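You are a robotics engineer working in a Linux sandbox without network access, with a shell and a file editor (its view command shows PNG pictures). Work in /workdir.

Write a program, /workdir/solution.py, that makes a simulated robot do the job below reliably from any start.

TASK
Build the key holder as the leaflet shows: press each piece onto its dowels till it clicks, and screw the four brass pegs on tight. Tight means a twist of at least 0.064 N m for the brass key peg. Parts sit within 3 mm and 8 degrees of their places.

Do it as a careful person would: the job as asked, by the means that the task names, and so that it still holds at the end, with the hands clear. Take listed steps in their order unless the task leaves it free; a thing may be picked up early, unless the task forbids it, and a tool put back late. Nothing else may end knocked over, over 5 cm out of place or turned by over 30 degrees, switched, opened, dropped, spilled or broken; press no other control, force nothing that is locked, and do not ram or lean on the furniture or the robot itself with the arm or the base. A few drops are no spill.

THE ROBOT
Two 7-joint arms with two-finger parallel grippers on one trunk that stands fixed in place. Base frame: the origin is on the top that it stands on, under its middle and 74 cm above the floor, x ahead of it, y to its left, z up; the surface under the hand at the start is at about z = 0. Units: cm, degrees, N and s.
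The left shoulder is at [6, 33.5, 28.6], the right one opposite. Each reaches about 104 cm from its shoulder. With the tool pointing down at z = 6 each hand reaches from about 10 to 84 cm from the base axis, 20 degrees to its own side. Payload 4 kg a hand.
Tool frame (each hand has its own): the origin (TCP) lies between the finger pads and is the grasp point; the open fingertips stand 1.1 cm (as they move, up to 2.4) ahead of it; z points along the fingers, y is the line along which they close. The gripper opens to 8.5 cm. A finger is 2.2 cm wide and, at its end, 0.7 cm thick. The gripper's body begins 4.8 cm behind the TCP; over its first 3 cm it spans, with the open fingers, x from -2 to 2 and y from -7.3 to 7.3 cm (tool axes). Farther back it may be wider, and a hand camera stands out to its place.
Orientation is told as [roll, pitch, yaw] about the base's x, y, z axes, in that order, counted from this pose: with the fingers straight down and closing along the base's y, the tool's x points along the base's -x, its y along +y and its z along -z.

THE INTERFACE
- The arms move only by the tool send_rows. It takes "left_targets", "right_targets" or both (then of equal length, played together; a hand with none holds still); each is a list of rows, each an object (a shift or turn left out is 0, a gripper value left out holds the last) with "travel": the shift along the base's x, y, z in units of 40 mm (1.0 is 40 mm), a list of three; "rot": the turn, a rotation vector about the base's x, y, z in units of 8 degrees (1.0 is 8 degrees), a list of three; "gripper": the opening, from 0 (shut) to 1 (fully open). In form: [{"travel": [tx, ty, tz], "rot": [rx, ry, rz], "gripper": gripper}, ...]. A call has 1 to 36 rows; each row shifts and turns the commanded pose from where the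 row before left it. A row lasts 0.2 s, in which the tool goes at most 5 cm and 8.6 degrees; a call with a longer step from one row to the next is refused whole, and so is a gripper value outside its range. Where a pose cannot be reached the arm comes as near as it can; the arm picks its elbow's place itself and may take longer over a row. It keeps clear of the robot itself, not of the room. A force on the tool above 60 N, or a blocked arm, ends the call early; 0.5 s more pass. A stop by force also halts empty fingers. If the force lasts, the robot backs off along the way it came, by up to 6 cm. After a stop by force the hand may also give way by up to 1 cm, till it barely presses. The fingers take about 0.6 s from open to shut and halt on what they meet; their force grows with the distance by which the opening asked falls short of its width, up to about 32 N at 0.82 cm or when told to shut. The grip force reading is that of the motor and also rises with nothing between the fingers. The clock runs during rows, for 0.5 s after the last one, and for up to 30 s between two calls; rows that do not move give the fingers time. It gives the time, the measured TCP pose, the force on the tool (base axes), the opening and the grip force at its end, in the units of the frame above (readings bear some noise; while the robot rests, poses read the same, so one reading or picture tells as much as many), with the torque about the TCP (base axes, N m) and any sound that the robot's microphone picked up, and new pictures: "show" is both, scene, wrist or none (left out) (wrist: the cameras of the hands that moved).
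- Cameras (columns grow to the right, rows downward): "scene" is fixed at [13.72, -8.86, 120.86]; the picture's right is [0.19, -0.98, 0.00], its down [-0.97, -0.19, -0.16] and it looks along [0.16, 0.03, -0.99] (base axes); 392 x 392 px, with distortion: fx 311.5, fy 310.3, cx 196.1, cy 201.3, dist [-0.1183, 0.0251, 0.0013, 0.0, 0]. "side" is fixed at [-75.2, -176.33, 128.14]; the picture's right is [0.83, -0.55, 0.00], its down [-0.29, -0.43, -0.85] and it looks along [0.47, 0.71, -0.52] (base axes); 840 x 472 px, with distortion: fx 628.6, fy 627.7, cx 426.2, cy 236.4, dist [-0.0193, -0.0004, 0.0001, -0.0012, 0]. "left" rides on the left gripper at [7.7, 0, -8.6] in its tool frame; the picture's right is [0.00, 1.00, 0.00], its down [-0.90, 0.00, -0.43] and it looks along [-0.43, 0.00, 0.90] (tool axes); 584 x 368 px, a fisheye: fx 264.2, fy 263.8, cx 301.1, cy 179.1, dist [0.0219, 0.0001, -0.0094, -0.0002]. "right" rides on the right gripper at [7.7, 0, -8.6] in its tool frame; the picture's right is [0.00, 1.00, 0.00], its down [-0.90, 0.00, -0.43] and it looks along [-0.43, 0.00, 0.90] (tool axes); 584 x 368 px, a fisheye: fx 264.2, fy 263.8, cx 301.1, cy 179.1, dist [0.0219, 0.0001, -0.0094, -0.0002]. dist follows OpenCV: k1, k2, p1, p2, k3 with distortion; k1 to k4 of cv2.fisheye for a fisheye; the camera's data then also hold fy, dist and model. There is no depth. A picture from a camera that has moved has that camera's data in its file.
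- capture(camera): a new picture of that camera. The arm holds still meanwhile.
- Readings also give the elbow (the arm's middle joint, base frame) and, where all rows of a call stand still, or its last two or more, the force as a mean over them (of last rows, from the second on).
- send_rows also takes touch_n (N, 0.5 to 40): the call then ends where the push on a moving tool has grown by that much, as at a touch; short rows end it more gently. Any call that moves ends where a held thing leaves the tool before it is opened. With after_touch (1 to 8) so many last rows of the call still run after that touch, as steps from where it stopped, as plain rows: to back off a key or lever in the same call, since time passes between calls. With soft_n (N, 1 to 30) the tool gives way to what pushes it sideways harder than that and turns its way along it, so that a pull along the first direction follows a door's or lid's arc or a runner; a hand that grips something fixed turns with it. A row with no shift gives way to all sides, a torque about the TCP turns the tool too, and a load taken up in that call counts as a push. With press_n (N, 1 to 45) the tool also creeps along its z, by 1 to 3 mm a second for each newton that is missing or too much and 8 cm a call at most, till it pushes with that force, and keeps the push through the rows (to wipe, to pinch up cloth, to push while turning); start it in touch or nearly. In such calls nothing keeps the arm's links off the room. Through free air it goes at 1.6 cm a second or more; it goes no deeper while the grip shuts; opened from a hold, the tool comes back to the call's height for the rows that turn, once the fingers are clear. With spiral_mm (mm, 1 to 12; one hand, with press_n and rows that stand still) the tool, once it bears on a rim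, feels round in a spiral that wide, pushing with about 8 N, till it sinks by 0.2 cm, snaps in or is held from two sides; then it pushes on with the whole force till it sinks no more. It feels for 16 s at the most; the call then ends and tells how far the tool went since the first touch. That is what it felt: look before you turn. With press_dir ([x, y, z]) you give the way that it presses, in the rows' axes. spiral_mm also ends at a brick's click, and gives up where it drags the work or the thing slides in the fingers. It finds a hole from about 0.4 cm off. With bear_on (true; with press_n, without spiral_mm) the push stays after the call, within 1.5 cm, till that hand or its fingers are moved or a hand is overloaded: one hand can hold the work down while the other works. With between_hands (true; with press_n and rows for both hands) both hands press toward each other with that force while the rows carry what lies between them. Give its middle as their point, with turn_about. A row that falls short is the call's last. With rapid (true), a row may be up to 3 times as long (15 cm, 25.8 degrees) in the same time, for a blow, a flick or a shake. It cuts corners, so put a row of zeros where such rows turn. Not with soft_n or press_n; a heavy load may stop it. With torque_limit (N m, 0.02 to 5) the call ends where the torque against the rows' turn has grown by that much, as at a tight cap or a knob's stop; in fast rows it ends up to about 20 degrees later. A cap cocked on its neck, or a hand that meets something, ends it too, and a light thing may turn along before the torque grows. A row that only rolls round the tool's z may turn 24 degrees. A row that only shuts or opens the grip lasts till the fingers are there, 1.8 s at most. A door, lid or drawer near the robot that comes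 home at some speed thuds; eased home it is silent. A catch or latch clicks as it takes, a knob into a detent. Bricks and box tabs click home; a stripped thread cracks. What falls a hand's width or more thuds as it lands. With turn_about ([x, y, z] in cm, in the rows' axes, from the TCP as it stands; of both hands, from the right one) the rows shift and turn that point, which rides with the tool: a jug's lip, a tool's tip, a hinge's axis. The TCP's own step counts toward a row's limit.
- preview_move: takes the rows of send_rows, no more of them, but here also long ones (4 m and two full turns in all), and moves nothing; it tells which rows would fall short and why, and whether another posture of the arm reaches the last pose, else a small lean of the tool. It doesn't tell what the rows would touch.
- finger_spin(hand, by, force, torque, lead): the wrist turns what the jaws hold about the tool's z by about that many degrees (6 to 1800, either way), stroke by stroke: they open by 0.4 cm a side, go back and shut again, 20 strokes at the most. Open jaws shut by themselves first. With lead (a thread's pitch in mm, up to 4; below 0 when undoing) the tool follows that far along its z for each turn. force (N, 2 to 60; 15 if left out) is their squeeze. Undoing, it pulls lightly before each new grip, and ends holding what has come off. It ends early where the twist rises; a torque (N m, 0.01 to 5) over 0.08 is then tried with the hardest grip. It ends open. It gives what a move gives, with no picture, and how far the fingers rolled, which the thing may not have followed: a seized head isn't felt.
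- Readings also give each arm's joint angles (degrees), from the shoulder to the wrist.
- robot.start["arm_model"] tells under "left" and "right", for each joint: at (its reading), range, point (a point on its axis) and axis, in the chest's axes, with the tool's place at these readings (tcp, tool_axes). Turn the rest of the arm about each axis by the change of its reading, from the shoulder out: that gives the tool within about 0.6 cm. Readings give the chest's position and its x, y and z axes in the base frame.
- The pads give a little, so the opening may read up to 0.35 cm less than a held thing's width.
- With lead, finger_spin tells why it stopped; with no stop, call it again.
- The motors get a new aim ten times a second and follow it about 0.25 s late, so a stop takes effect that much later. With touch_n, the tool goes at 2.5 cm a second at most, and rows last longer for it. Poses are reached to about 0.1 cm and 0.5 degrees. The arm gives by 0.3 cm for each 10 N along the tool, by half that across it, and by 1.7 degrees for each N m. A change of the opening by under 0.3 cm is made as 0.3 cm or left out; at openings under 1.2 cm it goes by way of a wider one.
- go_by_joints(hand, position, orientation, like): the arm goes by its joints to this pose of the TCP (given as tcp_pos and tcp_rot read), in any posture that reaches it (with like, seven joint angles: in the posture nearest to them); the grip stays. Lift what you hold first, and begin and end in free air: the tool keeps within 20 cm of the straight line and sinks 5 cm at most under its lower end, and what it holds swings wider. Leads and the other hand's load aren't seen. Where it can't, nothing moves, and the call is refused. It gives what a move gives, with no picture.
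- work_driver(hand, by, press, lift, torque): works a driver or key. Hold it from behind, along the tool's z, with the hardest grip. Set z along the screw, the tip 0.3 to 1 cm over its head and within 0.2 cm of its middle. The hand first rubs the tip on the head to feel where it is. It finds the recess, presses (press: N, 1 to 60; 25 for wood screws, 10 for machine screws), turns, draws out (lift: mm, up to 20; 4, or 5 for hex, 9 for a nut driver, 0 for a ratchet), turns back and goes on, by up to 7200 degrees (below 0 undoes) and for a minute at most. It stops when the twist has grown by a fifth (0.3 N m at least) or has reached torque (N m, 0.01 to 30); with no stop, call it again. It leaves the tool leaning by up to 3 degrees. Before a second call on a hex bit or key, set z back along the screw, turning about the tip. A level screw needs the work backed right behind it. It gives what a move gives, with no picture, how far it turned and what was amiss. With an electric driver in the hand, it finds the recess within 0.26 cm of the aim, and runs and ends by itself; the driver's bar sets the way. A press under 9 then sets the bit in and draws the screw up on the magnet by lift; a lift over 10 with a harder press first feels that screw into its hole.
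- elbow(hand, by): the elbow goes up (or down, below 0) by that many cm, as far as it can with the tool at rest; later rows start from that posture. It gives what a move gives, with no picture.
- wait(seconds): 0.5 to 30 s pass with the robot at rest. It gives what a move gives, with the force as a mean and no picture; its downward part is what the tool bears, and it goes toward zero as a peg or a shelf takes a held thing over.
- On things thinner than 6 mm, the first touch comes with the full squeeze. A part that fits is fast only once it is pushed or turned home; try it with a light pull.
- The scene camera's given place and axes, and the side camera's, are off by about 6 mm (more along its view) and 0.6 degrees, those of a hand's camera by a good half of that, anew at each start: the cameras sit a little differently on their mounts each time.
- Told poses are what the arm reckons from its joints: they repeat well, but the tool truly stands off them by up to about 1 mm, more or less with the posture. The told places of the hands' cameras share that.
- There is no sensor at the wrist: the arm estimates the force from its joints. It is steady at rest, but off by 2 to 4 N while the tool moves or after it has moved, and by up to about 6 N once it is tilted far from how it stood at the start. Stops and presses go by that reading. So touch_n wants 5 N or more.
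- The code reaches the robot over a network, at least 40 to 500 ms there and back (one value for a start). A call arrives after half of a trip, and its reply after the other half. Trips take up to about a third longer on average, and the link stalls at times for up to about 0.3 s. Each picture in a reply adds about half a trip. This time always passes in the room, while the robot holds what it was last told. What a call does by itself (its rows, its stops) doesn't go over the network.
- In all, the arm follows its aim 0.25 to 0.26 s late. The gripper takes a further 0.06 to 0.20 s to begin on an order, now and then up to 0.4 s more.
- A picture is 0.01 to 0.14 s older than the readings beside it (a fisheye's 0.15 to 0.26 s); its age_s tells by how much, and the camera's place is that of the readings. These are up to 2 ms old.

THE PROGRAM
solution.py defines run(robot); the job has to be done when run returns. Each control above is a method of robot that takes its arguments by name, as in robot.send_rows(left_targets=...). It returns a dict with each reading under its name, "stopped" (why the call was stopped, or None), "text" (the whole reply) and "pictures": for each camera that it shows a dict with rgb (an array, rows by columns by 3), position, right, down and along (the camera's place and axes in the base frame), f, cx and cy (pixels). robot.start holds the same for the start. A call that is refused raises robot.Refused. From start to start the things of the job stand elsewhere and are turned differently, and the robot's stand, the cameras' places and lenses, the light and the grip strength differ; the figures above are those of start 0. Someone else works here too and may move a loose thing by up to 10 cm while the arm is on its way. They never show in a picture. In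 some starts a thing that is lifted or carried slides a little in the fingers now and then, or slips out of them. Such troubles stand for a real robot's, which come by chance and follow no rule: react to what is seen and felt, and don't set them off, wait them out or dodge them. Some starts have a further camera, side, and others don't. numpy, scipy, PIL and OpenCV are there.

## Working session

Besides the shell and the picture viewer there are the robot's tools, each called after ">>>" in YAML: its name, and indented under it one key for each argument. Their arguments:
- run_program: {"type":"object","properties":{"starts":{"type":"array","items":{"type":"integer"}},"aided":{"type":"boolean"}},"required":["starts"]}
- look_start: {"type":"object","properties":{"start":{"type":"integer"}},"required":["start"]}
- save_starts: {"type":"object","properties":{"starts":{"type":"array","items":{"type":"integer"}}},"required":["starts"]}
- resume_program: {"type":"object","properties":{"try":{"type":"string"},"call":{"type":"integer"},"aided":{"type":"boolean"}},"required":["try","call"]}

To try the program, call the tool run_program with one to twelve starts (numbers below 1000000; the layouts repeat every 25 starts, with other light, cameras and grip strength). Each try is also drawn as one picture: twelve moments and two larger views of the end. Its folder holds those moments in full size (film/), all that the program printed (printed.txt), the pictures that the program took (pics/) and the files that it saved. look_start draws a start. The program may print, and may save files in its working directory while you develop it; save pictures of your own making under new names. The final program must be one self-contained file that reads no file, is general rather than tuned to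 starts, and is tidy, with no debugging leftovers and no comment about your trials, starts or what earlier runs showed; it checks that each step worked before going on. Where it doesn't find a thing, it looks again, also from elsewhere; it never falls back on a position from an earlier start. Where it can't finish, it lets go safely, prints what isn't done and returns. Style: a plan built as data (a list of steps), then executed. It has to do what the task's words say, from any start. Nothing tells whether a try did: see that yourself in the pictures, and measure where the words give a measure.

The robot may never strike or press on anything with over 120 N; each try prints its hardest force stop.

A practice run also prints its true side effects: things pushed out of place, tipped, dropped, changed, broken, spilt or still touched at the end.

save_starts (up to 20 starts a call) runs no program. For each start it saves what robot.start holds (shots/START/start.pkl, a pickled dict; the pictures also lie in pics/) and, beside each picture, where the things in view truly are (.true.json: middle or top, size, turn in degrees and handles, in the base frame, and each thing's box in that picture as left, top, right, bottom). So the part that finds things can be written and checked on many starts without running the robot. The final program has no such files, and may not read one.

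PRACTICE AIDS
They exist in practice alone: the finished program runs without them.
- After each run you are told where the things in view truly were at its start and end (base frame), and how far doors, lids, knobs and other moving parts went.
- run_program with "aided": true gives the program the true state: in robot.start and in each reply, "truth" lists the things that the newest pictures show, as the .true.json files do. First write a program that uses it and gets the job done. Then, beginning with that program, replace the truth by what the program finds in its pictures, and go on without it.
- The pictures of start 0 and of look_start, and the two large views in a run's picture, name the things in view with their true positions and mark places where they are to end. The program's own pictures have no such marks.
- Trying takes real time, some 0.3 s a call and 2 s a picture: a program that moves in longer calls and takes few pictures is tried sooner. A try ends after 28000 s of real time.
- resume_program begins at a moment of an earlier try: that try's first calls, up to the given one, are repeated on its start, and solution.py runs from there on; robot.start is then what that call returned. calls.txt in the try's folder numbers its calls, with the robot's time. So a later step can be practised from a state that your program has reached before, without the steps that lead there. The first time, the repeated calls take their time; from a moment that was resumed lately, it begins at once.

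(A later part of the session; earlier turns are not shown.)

View /workdir/pics/m.png

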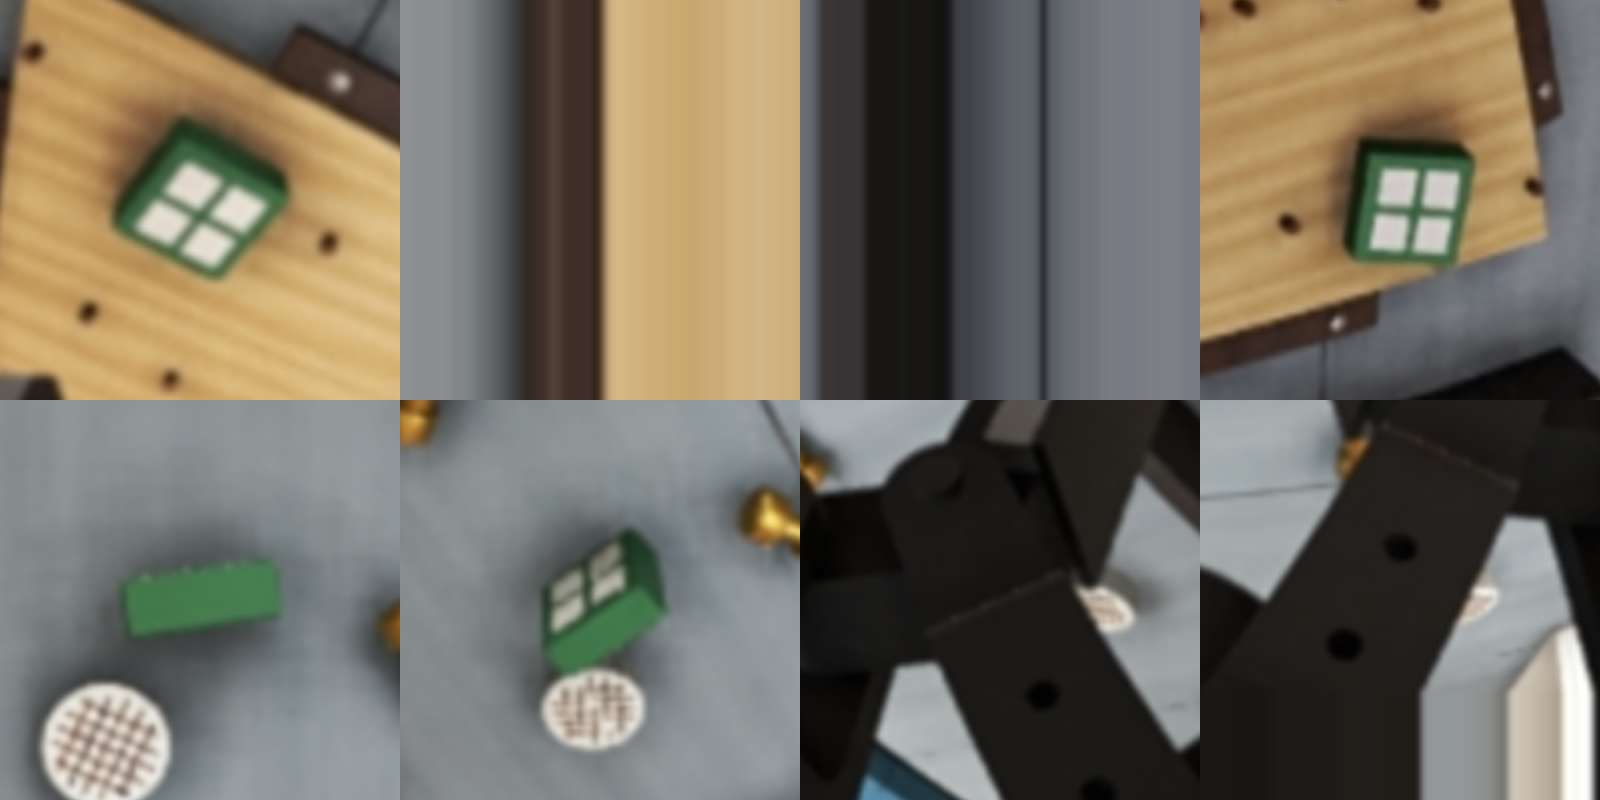

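```bash
cd /workdir; wc -l src/*.py; cat src/a_geom.py src/b_kit.py src/bb_gripper.py
```

```text
  177 src/a_geom.py
   96 src/b_kit.py
   83 src/bb_gripper.py
  215 src/c_view.py
  184 src/d_hand.py
   96 src/e_room.py
  129 src/ee_parts.py
  264 src/f_bench.py
  184 src/g_plan.py
  135 src/h_take.py
  123 src/i_fit.py
   62 src/j_run.py
 1748 total
"""Builds the key holder: pieces are pressed onto their dowels, pegs screwed onto their studs.

Lengths are in cm and angles in degrees. Poses are 4 x 4 matrices in the base frame.
"""
import math
from contextlib import suppress
from dataclasses import dataclass, replace
from functools import cached_property, lru_cache
from itertools import islice, product

import cv2
import numpy as np
from scipy.optimize import least_squares
from scipy.spatial import ConvexHull
from scipy.spatial.transform import Rotation


# ---------------------------------------------------------------------------------------------
# Poses
# ---------------------------------------------------------------------------------------------

def shift(x=0.0, y=0.0, z=0.0):
    pose = np.eye(4)
    pose[:3, 3] = x, y, z
    return pose


def turn(x=0.0, y=0.0, z=0.0):
    """The turn with this rotation vector."""
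    pose = np.eye(4)
    pose[:3, :3] = cv2.Rodrigues(np.radians(np.array([x, y, z], float)))[0]
    return pose


def inverse(pose):
    return np.linalg.inv(pose)


def apply(pose, points):
    return np.asarray(points, float) @ pose[:3, :3].T + pose[:3, 3]


def rotvec(pose):
    return np.degrees(cv2.Rodrigues(np.ascontiguousarray(pose[:3, :3]))[0].ravel())


def heading(vector):
    return math.degrees(math.atan2(vector[1], vector[0]))


def angle_between(u, v):
    return math.degrees(math.acos(np.clip(np.dot(u, v) / math.sqrt(np.dot(u, u) * np.dot(v, v)), -1, 1)))


def wrap(angle, period=360.0):
    return (angle + period / 2) % period - period / 2


def unit(vectors):
    return vectors / np.maximum(np.linalg.norm(vectors, axis=-1, keepdims=True), 1e-9)


def nudged(pose, step, axes=np.eye(3)):
    """The pose shifted by step[:3] and turned about its own origin by step[3:], in these axes."""
    out = turn(*(axes @ step[3:])) @ pose
    out[:3, 3] = pose[:3, 3] + axes @ step[:3]
    return out


def difference(pose, other):
    """The step for nudged() that leads from other to pose."""
    return np.r_[pose[:3, 3] - other[:3, 3], rotvec(pose @ inverse(other))]


def distance(pose, other):
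    """How far apart two poses are on the table."""
    return float(np.linalg.norm(pose[:2, 3] - other[:2, 3]))


def alike(pose, other):
    """Whether two poses are much the same, apart from their height."""
    return distance(pose, other) < 3 and np.linalg.norm(difference(pose, other)[3:]) < 14


def spun(pose, angle):
    """The pose turned about the vertical through its origin."""
    return nudged(pose, np.array([0, 0, 0, 0, 0, angle]))


def levelled(pose, axis):
    """The pose tilted about its origin so that this axis of its own points up."""
    upward = pose[:3, :3] @ axis
    return nudged(pose, np.r_[0, 0, 0, unit(np.cross(upward, UP)) * angle_between(upward, UP)])


UP = np.array([0.0, 0.0, 1.0])
DOWN = turn(y=180)


# ---------------------------------------------------------------------------------------------
# Shapes
# ---------------------------------------------------------------------------------------------

def rectangle(width, length, x=0.0, y=0.0):
    return np.array([(1, -1), (1, 1), (-1, 1), (-1, -1)]) * (width / 2, length / 2) + (x, y)


def circle(radius, x=0.0, y=0.0, corners=24):
    angles = np.arange(corners) * 2 * math.pi / corners
    return radius * np.c_[np.cos(angles), np.sin(angles)] + (x, y)


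def mirrored(*half):
    """A closed outline from the corners of its right half, given from the bottom up."""
    return np.array([*half, *[(-x, y) for x, y in reversed(half)]], float)


class Solid:
    """An outline, scaled by a profile of (scale, z), with marks painted on its top.

    It keeps points along its edges, each with the normals of the two faces that meet there.
    """
    CELL = 0.05

    def __init__(self, outline, profile, marks=(), spacing=0.25):
        self.outline = np.array(outline, float)
        self.scales, self.levels = np.array(profile, float).T
        self.top = self.levels[-1]
        rings = np.array([np.c_[self.outline * s, np.full(len(outline), z)] for s, z in profile])
        self.corners = rings.reshape(-1, 3)
        self.size = np.ptp(self.corners, axis=0)
        sides = zip(self.outline, np.roll(self.outline, -1, axis=0))
        rim = np.concatenate([np.linspace(a, b, math.ceil(math.dist(a, b) / 2), endpoint=False) for a, b in sides])
        self.skin = np.array([np.c_[rim * np.interp(z, self.levels, self.scales), np.full(len(rim), z)]
                              for z in np.linspace(self.levels[0], self.top, 14)])
        following = np.roll(rings, -1, axis=1)
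        walls = unit(np.cross(following[:-1] - rings[:-1], rings[1:] - rings[:-1]))
        caps = np.tile(UP, (1, len(outline), 1))
        faces = np.concatenate([-caps, walls, caps])
        edges = []
        for i, j in np.ndindex(*rings.shape[:2]):
            edges.append((rings[i, j], following[i, j], faces[i, j], faces[i + 1, j]))
            if i + 1 < len(rings):
                edges.append((rings[i, j], rings[i + 1, j], walls[i, j - 1], walls[i, j]))
        for mark in marks:
            mark = np.c_[mark, np.full(len(mark), self.top)]
            edges += [(a, b, UP, UP) for a, b in zip(mark, np.roll(mark, -1, axis=0))][:1 if len(mark) == 2 else None]
        rows = []
        for a, b, first, second in edges:
            length = np.linalg.norm(b - a)
            count = max(1, round(length / spacing))
            rows += [np.r_[a + (b - a) * (k + 0.5) / count, (b - a) / length, first, second, length / count]
                     for k in range(count)]
        self.edges = np.array(rows)
        self.origin = self.outline.min(axis=0) - 2 * self.CELL
        cells = (self.outline - self.origin) / self.CELL
        self.mask = np.zeros(np.ceil(cells.max(axis=0))[::-1].astype(int) + 3, np.uint8)
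        cv2.fillPoly(self.mask, [np.round(cells).astype(np.int32)], 1)

    def contains(self, points):
        scale = np.interp(points[..., 2], self.levels, self.scales)
        cells = np.round((points[..., :2] / scale[..., None] - self.origin) / self.CELL).astype(int)
        cells = np.clip(cells, 0, np.array(self.mask.shape[::-1]) - 1)
        within = (points[..., 2] > self.levels[0]) & (points[..., 2] < self.top)
        return within & (self.mask[cells[..., 1], cells[..., 0]] > 0)


def slab(outline, height, marks=(), spacing=0.25):
    """A flat piece cut to this outline, with its origin at half height."""
    return Solid(outline, [(1, -height / 2), (1, height / 2)], marks, spacing)


BOARD_TOP = 1.2
DOWEL_HEIGHT = 0.8
BOARD = Solid([(12.5, -6.4), (12.5, 20.6), (-12.5, 14.6), (-12.5, -6.4)], [(1, 0), (1, BOARD_TOP)], spacing=1.0)
DOWEL = Solid(circle(1, corners=12), [(0.3, 0), (0.3, 0.7), (0.22, DOWEL_HEIGHT)], spacing=0.3)
STUD = Solid(circle(1, corners=12), [(0.27, 0), (0.27, 0.8)], spacing=0.3)


# ---------------------------------------------------------------------------------------------
# The kit, as the leaflet shows it. Board frame: x to the right, y toward the roof.
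# ---------------------------------------------------------------------------------------------

@dataclass(eq=False)
class Kind:
    name: str
    solid: Solid
    tint: tuple                     # its mean colour, as in View.tints
    period: float                   # it looks the same after a turn of so many degrees
    holes: list
    holds: list                     # where it is gripped: x, y, and the turn of the fingers' line from y
    lying: np.ndarray = None        # its pose on the table when it lies on its side

    @property
    def height(self):
        return self.solid.size[2]

    @property
    def rests(self):
        """The poses in which it can be on the table, each with its period."""
        standing = (shift(z=self.height / 2), self.period)
        return [standing] if self.lying is None else [standing, (self.lying, self.period or 360)]


def pair(x, y):
    return [(-x, -y), (x, y)]


def bar(name, length, height, tint, hole, offsets):
    holds = [(x, 0, 0) for x in sorted({0, *offsets, *(-x for x in offsets)})]
    return Kind(name, slab(rectangle(length, 1.4), height, spacing=0.4), tint, 180, pair(hole, 0), holds, shift(z=0.7) @ turn(x=90))


ALL_ROUND = [(0, 0, angle) for angle in range(0, 180, 15)]
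PANES = [rectangle(1.35, 1.35, *middle) for middle in rectangle(1.72, 1.72)]
OVEN = [rectangle(2.65, 1.75, 0, -0.65), rectangle(5.7, 0.5, 0, 1.5)]

WINDOW = Kind("window", slab(rectangle(4.2, 4.2), 1.6, PANES), (-0.3, -0.2, 0.23), 90, pair(1.1, 0), [(0, 0, 0), (0, 0, 90)])
DOOR = Kind("door", slab(rectangle(4.2, 8.4), 1.6), (-0.7, -0.4, -0.26), 180, pair(0, 2.6), [(0, 0, 90)])
SIEVE = Kind("sieve", slab(circle(1.9, corners=36), 1.6), (0.1, 0.09, 0.07), 90, [(0, 0)], ALL_ROUND)
PESTLE = Kind("pestle", slab(mirrored((0.5, -2.9), (0.8, -2.5), (0.8, -1.2), (0.5, -0.5), (0.5, 0.5), (0.8, 1.2), (0.8, 2.5), (0.5, 2.9)), 1.8),
              (-1.0, 0.21, 0.1), 180, pair(0, 1.8), [(0, 0, 90)])
POT = Kind("pot", slab(mirrored((1.1, -1.3), (1.8, -0.6), (1.9, 0.2), (1.4, 1.3)), 2.0),
           (-1.1, 0.07, 0.03), 360, pair(0.8, 0), [(0, 0, 0)])
MORTAR = Kind("mortar", slab(mirrored((1.7, -2.2), (1.7, -1.5), (1.0, -0.7), (1.83, 0.6), (1.9, 2.2)), 2.2),
              (-0.35, 0.03, 0.0), 360, pair(0, 1.5), [(0, 1.2, 90)])
STOVE = Kind("stove", slab(rectangle(6.0, 3.8), 2.2, OVEN), (-0.75, 0.76, 0.1), 360, pair(1.8, 0), [(0, 0, 90)])
JAR = Kind("water jar", slab(mirrored((0.85, -1.9), (1.5, -0.8), (1.5, 0.4), (0.7, 1.2), (0.9, 1.9)), 2.0),
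           (-0.4, 0.58, 0.3), 360, pair(0, 0.7), [(0, -0.2, 90)])
CHEESE = Kind("cheese", slab(circle(1.3), 1.8), (-0.15, 0.16, 0.74), 0, [(0, 0)], ALL_ROUND)
ROOF = bar("roof", 26.6, 4.0, (-1.05, 0.1, 0.07), 10, [4.3])
LEDGE = bar("ledge", 24.0, 3.2, (-0.8, 0.4, 0.28), 9, [3.15, 4.1])
SHELF = bar("shelf", 8.8, 2.6, (-0.7, 0.4, 0.28), 2.8, [2.2])
BARS = (ROOF, LEDGE, SHELF)
PEG = Kind("brass peg", Solid(circle(1), [(0.88, -1.7), (0.88, -0.63), (0.55, -0.5), (0.55, 0.31), (1, 0.6), (1, 1.45), (0.78, 1.7)]),
           (-0.5, 0.25, 0.61), 0, [(0, 0)], ALL_ROUND, shift(z=0.95) @ turn(y=-88))


@dataclass(eq=False)
class Step:
    page: int
    kind: Kind
    place: tuple                    # x, y and turn on the board

    @property
    def seat(self):
        x, y, angle = self.place
        return shift(x, y, BOARD_TOP + self.kind.height / 2) @ turn(z=angle)

    @property
    def pins(self):
        pin = STUD if self.kind is PEG else DOWEL
        return [(pin, self.seat @ shift(x, y, -self.kind.height / 2)) for x, y in self.kind.holes]


PLAN = [
    Step(2, WINDOW, (8.4, 13.6, 0)),
    Step(2, DOOR, (8.4, 5.0, 0)),
    Step(2, PEG, (-9, -4.2, 0)),
    Step(2, PEG, (-3, -4.2, 0)),
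    Step(2, PEG, (3, -4.2, 0)),
    Step(2, PEG, (9, -4.2, 0)),
    Step(3, SIEVE, (1.4, 13.8, 0)),
    Step(3, PESTLE, (0.2, 8.2, 0)),
    Step(3, POT, (-7.8, 6.0, 0)),
    Step(3, MORTAR, (0.2, 3.0, 0)),
    Step(3, STOVE, (-7.8, 2.7, 0)),
    Step(4, ROOF, (0, 16.8, 13.5)),
    Step(4, LEDGE, (0, 0, 0)),
    Step(4, SHELF, (-7.2, 9.2, 0)),
    Step(4, JAR, (-4.8, 11.9, 0)),
    Step(4, CHEESE, (-9.8, 11.3, 0)),
]


# ---------------------------------------------------------------------------------------------
# The gripper's shape, in the tool frame
# ---------------------------------------------------------------------------------------------

CAMERA = np.array([7.7, 0.0, -8.6])


def fingertip(width):
    """How far the fingertips stand ahead of the TCP at this opening."""
    return math.sqrt(5.72 ** 2 - (width / 2 - 0.5) ** 2) - 3.27


def box(xs, ys, zs):
    return np.array([(x, y, z) for x in xs for y in ys for z in zs], float)


def gripper_pieces(width):
    """The corners of the palm and of each finger's pad and links."""
    half, tip = width / 2, fingertip(width)
    finger = [(1.1, [(half, tip), (half + 0.75, tip), (half + 0.8, tip - 3.8), (half, tip - 3.8)]),
              (0.8, [(half + 0.7, tip - 1.3), (half + 1.25, tip - 1.4), (half + 1.5, tip - 3.8), (half + 0.7, tip - 3.8)]),
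              (1.4, [(half + 0.2, tip - 3.7), (half + 1.5, tip - 3.7), (half + 3.2, tip - 4.7), (half + 3.2, tip - 5.6),
                     (6.8, -8.8), (3.0, -8.8), (half + 0.2, tip - 4.9)]),
              (1.95, [(half + 0.1, tip - 4.1), (half + 1.2, tip - 4.0), (half + 1.4, tip - 4.8), (2.0, -8.0), (0.7, -7.6)])]
    pieces = [np.array([(x, side * y, z) for x in (-thick, thick) for y, z in outline])
              for side in (-1, 1) for thick, outline in finger]
    return [*pieces, box((-3.1, 3.1), (-3.6, 3.6), (-10, -6.6))]


def drum(radius, low, high, x=0.0, y=0.0):
    return np.array([(*corner, z) for corner in circle(radius, x, y, 12) for z in (low, high)])


def limb(radius, start, end):
    """The corners of a rounded rod."""
    ball = radius * unit(np.r_[np.eye(3), -np.eye(3), box((-1, 1), (-1, 1), (-1, 1))])
    return np.r_[start + ball, end + ball]


def filled(corners, spacing):
    """Points on the surface of the convex body with these corners."""
    points = []
    for a, b, c in corners[ConvexHull(corners).simplices]:
        count = math.ceil(max(np.linalg.norm([b - a, c - a, c - b], axis=1)) / spacing)
        shares = np.array([(i, j) for i in range(count + 1) for j in range(count + 1 - i)]) / count
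        points.append(a + shares @ np.array([b - a, c - a]))
    points = np.concatenate([corners, *points])
    first = np.unique(np.round(points / (0.7 * spacing)), axis=0, return_index=True)[1]
    return np.r_[corners, points[first]]


WRIST_PIECES = [drum(3.9, -26, -10), drum(5.0, -35, -26), box((-5.6, 3), (-2, 2), (-12, -8.3)),
                box((3, 9.7), (-2, 2), (-12, -8.2)), box((3, 7.4), (-4.7, 4.7), (-16.7, -13.8))]
WRIST_SHAPE = np.concatenate([filled(piece, 1.5) for piece in WRIST_PIECES])


@lru_cache(maxsize=None)
def hand_shape(width):
    """Points on the fingers, the camera and the wrist."""
    pieces = gripper_pieces(width)
    return np.concatenate([WRIST_SHAPE, *(filled(piece, 0.4 if piece[:, 2].min() > -3 else 1.0) for piece in pieces)])


class Hull:
    """A convex obstacle."""

    def __init__(self, corners):
        self.corners = corners
        self.planes = np.unique(np.round(ConvexHull(corners).equations, 4), axis=0)
        self.low, self.high = corners.min(axis=0), corners.max(axis=0)


def clearance(points, hulls, enough=2.0):
    """The least gap between the points and the obstacles, as far as it is below enough."""
    least, low, high = enough, points.min(axis=0), points.max(axis=0)
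    for hull in hulls:
        if (low < hull.high + enough).all() and (high > hull.low - enough).all():
            near = points[((points > hull.low - enough) & (points < hull.high + enough)).all(axis=1)]
            if len(near):
                least = min(least, (near @ hull.planes[:, :3].T + hull.planes[:, 3]).max(axis=1).min())
    return least
```

```bash
cd /workdir; cat src/c_view.py src/d_hand.py
```

```text
# ---------------------------------------------------------------------------------------------
# Pictures, and fitting shapes to them
# ---------------------------------------------------------------------------------------------

def sample(image, pixels):
    flat = pixels.reshape(len(pixels), -1, 2).astype(np.float32)
    values = cv2.remap(image, flat[..., 0], flat[..., 1], cv2.INTER_LINEAR, borderMode=cv2.BORDER_REPLICATE)
    return values.reshape(pixels.shape[:-1] + image.shape[2:])


class View:
    """A camera's picture; mount is the correction of the camera's told pose."""
    DIRECTIONS = 12
    ANGLES = np.linspace(0, 1.5, 600)

    def __init__(self, picture, mount=np.eye(4)):
        left, _, right = np.linalg.svd(np.array([picture[k] for k in ("right", "down", "along")], float).T)
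        self.told = shift(*picture["position"])
        self.told[:3, :3] = left @ right
        self.pose = self.told @ mount
        self.focal = np.array([picture["f"], picture["fy"]])
        self.centre = np.array([picture["cx"], picture["cy"]])
        lens = np.array(picture["dist"], float)
        radii, lens = (self.ANGLES, lens[:4]) if picture["model"] == "fisheye" else (np.tan(self.ANGLES), lens[[0, 1, 4]])
        self.radii = np.maximum.accumulate(radii * np.polyval([*lens[::-1], 1.0], radii ** 2))
        self.image = cv2.GaussianBlur(np.asarray(picture["rgb"], np.float32), (0, 0), 0.6)
        self.pixels = np.dstack(np.indices(self.image.shape[:2])[::-1]).astype(np.float32)
        self.free = (np.linalg.norm((self.pixels - self.centre) / self.focal, axis=2) < 1.1).astype(np.uint8)
        self.free[:3] = self.free[-3:] = self.free[:, :3] = self.free[:, -3:] = 0

    @property
    def eye(self):
        return self.pose[:3, 3]

    def project(self, points):
        local = (points - self.eye) @ self.pose[:3, :3]
        aside = np.hypot(local[..., 0], local[..., 1]) + 1e-9
        radius = np.interp(np.arctan2(aside, local[..., 2]), self.ANGLES, self.radii)
        return local[..., :2] * (radius / aside)[..., None] * self.focal + self.centre

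    def on_level(self, pixels, z):
        """Where the rays of these pixels meet the level z."""
        flat = (pixels - self.centre) / self.focal
        angle = np.interp(np.linalg.norm(flat, axis=-1, keepdims=True), self.radii, self.ANGLES)
        rays = np.concatenate([unit(flat) * np.sin(angle), np.cos(angle)], axis=-1) @ self.pose[:3, :3].T
        return self.eye + rays * (z - self.eye[2]) / np.minimum(rays[..., 2:], -0.05)

    def scale(self, point):
        """Pixels to the cm at this point."""
        return self.focal[0] / np.linalg.norm(point - self.eye)

    def cover(self, corners, margin=0, mask=None):
        """Strikes the convex body with these corners from the picture's free part."""
        mask = self.free if mask is None else mask
        shares = np.linspace(0, 1, 10, endpoint=False)[:, None]
        faces = corners[ConvexHull(corners).simplices][:, :, None]
        rims = (faces + shares * (np.roll(faces, -1, axis=1) - faces)).reshape(len(faces), -1, 3)
        ahead = (unit(rims - self.eye) @ self.pose[:3, 2]).max(axis=1) > 0.3
        for rim in np.round(self.project(rims[ahead])).astype(np.int32):
            cv2.fillPoly(mask, [rim], 0)
            if margin:
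                cv2.polylines(mask, [rim], True, 0, 2 * margin)

    def silhouette(self, solid, pose):
        """The pixels that a solid in this pose takes up."""
        mask = np.zeros_like(self.free)
        rings = np.round(self.project(apply(pose, solid.skin)) * 8).astype(np.int32)
        for ring in rings:
            cv2.fillPoly(mask, [ring], 1, shift=3)
        return mask > 0

    def shows(self, pixels, mask=None):
        cells = np.clip(np.round(pixels).astype(int), 0, np.array(self.free.shape[::-1]) - 1)
        return (self.free if mask is None else mask)[cells[..., 1], cells[..., 0]] > 0

    @cached_property
    def edges(self):
        """For each direction, how clearly an edge with that normal runs through each pixel."""
        logs = np.log(self.image + 25)
        gx, gy = (cv2.Sobel(logs, cv2.CV_32F, *d, scale=1 / 8) for d in ((1, 0), (0, 1)))
        xx, xy, yy = (cv2.GaussianBlur((a * b).mean(axis=2), (0, 0), 0.8) for a, b in ((gx, gx), (gx, gy), (gy, gy)))
        strength = np.sqrt(np.hypot(xx - yy, 2 * xy))
        strength = strength ** 2 / (strength ** 2 + 0.02 ** 2)
        normal = 0.5 * np.arctan2(2 * xy, xx - yy)
        return np.array([strength * np.cos(normal - k * math.pi / self.DIRECTIONS) ** 8
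                         for k in range(self.DIRECTIONS)], np.float32)

    @cached_property
    def tints(self):
        """Each pixel's lightness, redness and yellowness, as logarithms against the grey table top."""
        red, green, blue = np.moveaxis(np.log(self.image + 10), 2, 0)
        tints = np.dstack([(red + green + blue) / 3, red - green, green - blue])
        tone = np.array([math.log(135), 0, 0], np.float32)
        for width in ((0.7, 0.2, 0.2), (0.35, 0.07, 0.07), (0.3, 0.05, 0.05)):
            grey = (np.abs(tints - tone) < width).all(axis=2) & (self.free > 0)
            if grey.sum() > 500:
                tone = np.median(tints[grey], axis=0)
        return tints - tone


def visible_edges(view, bodies, blockers=(), depth=True):
    """Points, directions and lengths of the edges that the camera sees of (solid, pose) bodies."""
    found = []
    for solid, pose in bodies:
        edges = solid.edges
        sight = unit(apply(inverse(pose), view.eye) - edges[:, :3])
        first, second = (sight * edges[:, 6:9]).sum(axis=1), (sight * edges[:, 9:12]).sum(axis=1)
        bend = (edges[:, 6:9] * edges[:, 9:12]).sum(axis=1)
        wide = np.minimum(first, second) * view.scale(pose[:3, 3]) > 2.5
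        keep = (first * second < 0) | (wide & ((bend < 0.75) | (bend > 0.9999)) & (solid not in (DOWEL, STUD)))
        keep &= np.abs((sight * edges[:, 3:6]).sum(axis=1)) < 0.93
        edges, sight = edges[keep], sight[keep]
        if depth and solid not in (DOWEL, STUD, BOARD):
            start = edges[:, :3] + 0.08 * unit(edges[:, 6:9] + edges[:, 9:12])
            path = start[:, None] + sight[:, None] * np.arange(0.2, 3.5, 0.25)[:, None]
            edges = edges[~solid.contains(path).any(axis=1)]
        found.append(np.c_[apply(pose, edges[:, :3]), edges[:, 3:6] @ pose[:3, :3].T, edges[:, 12]])
    found = np.concatenate(found)
    sight = unit(view.eye - found[:, :3])
    for solid, pose in blockers:
        near = np.linalg.norm(found[:, :3] - pose[:3, 3], axis=1) < np.linalg.norm(solid.size) / 2 + 6
        path = found[near, None, :3] + sight[near, None] * np.arange(0.4, 7, 0.3)[:, None]
        near[near] = solid.contains(apply(inverse(pose), path)).any(axis=1)
        found, sight = found[~near], sight[~near]
    return found[:, :3], found[:, 3:6], found[:, 6]


def image_normals(view, points, directions):
    pixels = view.project(points)
    along = unit(view.project(points + 0.01 * directions) - pixels)
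    return pixels, np.c_[-along[:, 1], along[:, 0]]


def best_shift(view, bodies, reach, mask=None, depth=False):
    """The shift in pixels at which the edges of the bodies match the picture best, and how well."""
    points, directions, lengths = visible_edges(view, bodies, depth=depth)
    pixels, normals = image_normals(view, points, directions)
    shown = np.flatnonzero(view.shows(pixels, mask))
    if len(shown) < max(8, 0.3 * len(points)):
        return np.zeros(2), 0.0
    shown = shown[::max(1, len(shown) // 90)]
    bins = np.round(np.arctan2(normals[shown, 1], normals[shown, 0]) * View.DIRECTIONS / math.pi).astype(int)
    steps = np.arange(-reach, reach + 1)
    cells = np.round(pixels[shown]).astype(int)
    columns = np.clip(cells[:, 0, None] + steps, 0, view.free.shape[1] - 1)
    rows = np.clip(cells[:, 1, None] + steps, 0, view.free.shape[0] - 1)
    values = view.edges[bins[:, None, None] % View.DIRECTIONS, rows[:, :, None], columns[:, None, :]]
    scores = np.tensordot(lengths[shown] / lengths[shown].sum(), values, 1)
    row, column = np.unravel_index(scores.argmax(), scores.shape)
    return steps[[column, row]].astype(float), float(scores[row, column])


def shifted_in_picture(view, pose, pixels):
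    """The pose moved on its level so that its origin moves by these pixels."""
    origin = pose[:3, 3]
    return shift(*(view.on_level(view.project(origin) + pixels, origin[2]) - origin)) @ pose


@dataclass
class Fit:
    pose: np.ndarray
    support: float          # the share of the expected edges that the picture bears out
    seen: float             # the share of them that lies in the picture's free part
    spread: np.ndarray      # covariance of the step for nudged()


def refine(view, bodies, pose, slack, axes=np.eye(3), blockers=(), mask=None, windows=(2.5, 2.0, 1.5, 1.0, 1.0, 0.8)):
    """Moves a group of bodies, given in the frame pose, onto the picture's edges.

    slack says how far the pose may be off, as a step for nudged() in these axes.
    """
    slack = np.maximum(np.array(slack, float), 1e-4)
    start, total = pose, np.zeros(6)
    offsets = np.arange(-6, 6.1, 0.5)
    local = None
    for count, window in enumerate(windows):
        if count in (0, 2):
            points, directions, lengths = visible_edges(view, [(s, pose @ p) for s, p in bodies], blockers)
            shown = view.shows(view.project(points), mask)
            if shown.sum() < 8:
                return Fit(pose, 0.0, 0.0, np.diag(slack ** 2))
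            seen = lengths[shown].sum() / lengths.sum()
            local, axial, lengths = apply(inverse(pose), points[shown]), directions[shown] @ pose[:3, :3], lengths[shown]
        points = apply(pose, local)
        pixels, normals = image_normals(view, points, axial @ pose[:3, :3].T)
        along = np.c_[normals[:, 1], -normals[:, 0]]
        grid = (pixels[:, None, None] + normals[:, None, None] * offsets[:, None, None]
                + along[:, None, None] * np.array([-1.0, 0, 1.0])[:, None])
        colours = sample(view.image, grid).mean(axis=2)
        light = (colours + 10) ** 1.6
        slope = np.sqrt(((light[:, 2:] - light[:, :-2]) ** 2).mean(axis=2))
        contrast = np.sqrt(((colours[:, 2:] - colours[:, :-2]) ** 2).mean(axis=2)) / (colours[:, 1:-1].mean(axis=2) + 25)
        clarity = contrast / (contrast + 0.035)
        peaks = (slope[:, 1:-1] >= slope[:, :-2]) & (slope[:, 1:-1] > slope[:, 2:])
        at = (peaks * clarity[:, 1:-1] ** 2 * np.exp(-0.5 * (offsets[2:-2] / window) ** 2)).argmax(axis=1) + 1
        index = np.arange(len(at))
        before, peak, after = (slope[index, at + k] for k in (-1, 0, 1))
        miss = offsets[at + 1] + np.clip(0.25 * (before - after) / np.minimum(before - 2 * peak + after, -1e-6), -0.3, 0.3)
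        clear = clarity[index, at] * peaks[index, at - 1]
        pull = np.stack([((view.project(points + 0.01 * axis) - pixels) * normals).sum(axis=1) / 0.01
                         for axis in axes.T], axis=1)
        jacobian = np.c_[pull, np.cross((points - pose[:3, 3]) @ axes, pull) * math.pi / 180]
        worth = clear ** 2 * np.minimum(1.0, lengths * view.scale(pose[:3, 3]) / 6) / 0.4 ** 2
        step = np.zeros(6)
        for _ in range(4):
            weights = worth / (1 + ((miss - jacobian @ step) / (0.6 * window)) ** 2) ** 2
            information = (jacobian.T * weights) @ jacobian + np.diag(slack ** -2)
            step = np.linalg.solve(information, (jacobian.T * weights) @ miss - total / slack ** 2)
        total += step
        pose = nudged(start, total, axes)
    sharp = contrast[index, at] - np.percentile(contrast, 40, axis=1)
    agree = np.clip((sharp - 0.008) / 0.02, 0, 1) * np.exp(-0.5 * ((miss - jacobian @ step) / 0.9) ** 2)
    return Fit(pose, float(np.average(agree, weights=lengths)), float(seen), np.linalg.inv(information))


# ---------------------------------------------------------------------------------------------
# The arms
# ---------------------------------------------------------------------------------------------

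CRUISE = 6.3                        # a height that clears the parts and the finished board


class Setback(Exception):
    """Something did not go as meant; the step can be tried anew."""


class Impasse(Exception):
    """The job cannot be finished."""


class NoWay(Setback):
    """There is no free way to a pose; the hand has not moved."""


def line(start, goal, step=3.0, swing=8.0):
    """The poses on the straight way from start to goal."""
    change = difference(goal, start)
    count = max(1, math.ceil(np.linalg.norm(change[:3]) / step), math.ceil(np.linalg.norm(change[3:]) / swing))
    return [nudged(start, change * (k + 1) / count) for k in range(count)]


def rows_through(start, poses):
    steps = [difference(pose, before) for before, pose in zip([start, *poses], poses)]
    return [{"travel": (step[:3] / 4).tolist(), "rot": (step[3:] / 8).tolist()} for step in steps]


class Link:
    """The robot and its latest readings."""

    def __init__(self, robot):
        self.robot = robot
        self.reading = robot.start
        self.clicks = 0

    def call(self, control, **arguments):
        try:
            reply = getattr(self.robot, control)(**arguments)
        except self.robot.Refused as refusal:
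            raise Setback(f"{control} was refused: {refusal}") from refusal
        if "left_tcp_pos" in reply:
            self.reading = reply
        self.clicks += any(sound in str(reply.get("heard")) for sound in ("snap", "click"))
        return reply


class Hand:
    """One arm. It moves in polar coordinates round its shoulder, in which no joint winds up."""
    UPPER_ARM, FOREARM, WRIST = 42.1, 31.4, 31.0
    OPEN = 8.5

    def __init__(self, link, name):
        self.link, self.name = link, name
        self.side = 1 if name == "left" else -1
        x, y, _ = link.reading["arm_model"][name]["point"][0]
        self.shoulder = np.array(link.reading["chest position"]) + (x, y, 0)
        self.mount = np.eye(4)      # the correction of the camera's told pose
        self.board = None           # the board's pose as this arm reckons it
        self.holding = None
        self.held = None            # the held part's pose in the tool frame

    def read(self, what):
        return self.link.reading[f"{self.name}_{what}"]

    @property
    def pose(self):
        pose = shift(*self.read("tcp_pos"))
        pose[:3, :3] = Rotation.from_euler("xyz", self.read("tcp_rot"), degrees=True).as_matrix()
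        return pose @ DOWN

    @property
    def width(self):
        return self.read("width")

    def polar(self, pose):
        """Bearing, radius, height, the tool's twist from the bearing, and its lean."""
        offset = pose[:3, 3] - self.shoulder
        bearing = heading(offset)
        local = turn(z=-bearing) @ pose
        lean = unit(np.array([local[1, 2], -local[0, 2], 0])) * angle_between(-UP, local[:3, 2])
        twist = self.side * heading(-(turn(*-lean) @ local)[:3, 0]) % 360
        return np.array([bearing, math.hypot(*offset[:2]), pose[2, 3], twist, lean[0], lean[1]])

    def from_polar(self, bearing, radius, z, twist, lean_x=0.0, lean_y=0.0):
        return (shift(*self.shoulder[:2], z) @ turn(z=bearing) @ shift(radius)
                @ turn(lean_x, lean_y) @ turn(z=self.side * twist) @ DOWN)

    def present_polar(self):
        place = self.polar(self.pose)
        expected = 180 - self.read("joint angles")[6]
        place[3] = expected + wrap(place[3] - expected)
        return place

    def arc(self, start, goal):
        """The places on the way between two places in polar coordinates."""
        probes = [self.from_polar(*place) for place in np.linspace(start, goal, 7)]
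        steps = np.array([difference(b, a) for a, b in zip(probes, probes[1:])])
        longest = max(np.linalg.norm(steps[:, :3], axis=1).max() / 4.0, np.linalg.norm(steps[:, 3:], axis=1).max() / 8.0)
        return np.linspace(start, goal, math.ceil(6 * longest) + 1)

    def elbow_at(self, pose):
        """About where the elbow will be, or None if the pose is out of reach.

        Poses with the upper arm near the vertical count as out of reach: the shoulder would flip.
        """
        reach = apply(pose, (0, 0, -self.WRIST)) - self.shoulder
        span = np.linalg.norm(reach)
        if not 25.3 < span < 72.4:
            return None
        ahead = (span ** 2 + self.UPPER_ARM ** 2 - self.FOREARM ** 2) / (2 * span)
        rise = math.degrees(math.asin(reach[2] / span))
        if rise + math.degrees(math.acos(ahead / self.UPPER_ARM)) > 80:
            return None
        swivel = self.side * (6 + 0.227 * (180 - self.polar(pose)[3]))
        elbow = apply(turn(z=heading(reach)) @ turn(y=-rise) @ turn(x=-swivel), (ahead, 0, math.sqrt(self.UPPER_ARM ** 2 - ahead ** 2)))
        return self.shoulder + elbow if angle_between(reach - elbow, pose[:3, 2]) < 112 else None

    def can_follow(self, poses):
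        poses = poses[(len(poses) - 1) % 3::3][:36]
        reply = self.link.call("preview_move", **{f"{self.name}_targets": rows_through(self.pose, poses)})
        return "every row is in reach" in reply["text"]

    def play(self, rows, **options):
        """Plays rows until they end or are stopped, and gives the last reply."""
        for first in range(0, len(rows), 36):
            reply = self.link.call("send_rows", **{f"{self.name}_targets": rows[first:first + 36]}, **options)
            if self.holding:
                self.holding.pose = self.pose @ self.held
                if self.width < 0.5 or "left the tool" in (reply["stopped"] or ""):
                    raise Setback(f"the {self.holding.kind.name} slipped out of the fingers")
            if reply["stopped"]:
                break
        return reply

    def follow(self, poses, opening=None, rest=0, **options):
        rows = rows_through(self.pose, poses) + [{}] * rest
        if opening is not None:
            rows[0] = {**rows[0], "gripper": min(1.0, opening / self.OPEN)}
        return self.play(rows, **options)

    def move(self, goal, step=3.0, swing=8.0, **options):
        return self.follow(line(self.pose, goal, step, swing), **options)

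    def settle(self, goal, gap=0.04, angle=0.25):
        """Goes to a pose close by and takes out what the joints' friction leaves."""
        for _ in range(4):
            miss = difference(goal, self.pose)
            if np.linalg.norm(miss[:3]) < gap and np.linalg.norm(miss[3:]) < angle:
                break
            self.move(goal, 1.0, 4.0, rest=1)

    def grip(self, opening):
        self.play([{"gripper": min(1.0, opening / self.OPEN)}, {}])

    def release(self, margin):
        self.holding = None
        self.grip(self.width + margin)

    def shape(self, width):
        """Points on the hand and on what it holds, in the tool frame."""
        load = [apply(self.held, self.holding.kind.solid.edges[::2, :3])] if self.holding else []
        return np.concatenate([hand_shape(math.ceil(width)), *load])

    def over(self, pose, height=CRUISE):
        """The pose straight above this one in which the hand and its load are no lower than the height."""
        return shift(z=max(0, height - apply(pose, self.shape(self.width))[:, 2].min())) @ pose

    def rise(self):
        goal = self.over(self.pose)
        if goal[2, 3] > self.pose[2, 3] + 0.3:
            self.move(goal, 2.0, rest=1)

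    def body(self):
        """The corners of the arm's foot, upper arm, forearm, wrist and gripper as they stand."""
        pose, elbow = self.pose, np.array(self.read("elbow"))
        wrist = apply(pose, (0, 0, -self.WRIST))
        return [drum(4.9, 0, self.shoulder[2], *self.shoulder[:2]), limb(6.5, self.shoulder, elbow), limb(6.0, elbow, wrist),
                apply(pose, drum(5.2, -36, -10)), apply(pose, box((-5.6, 9.7), (-7.3, 7.3), (-17, 2.4)))]
```

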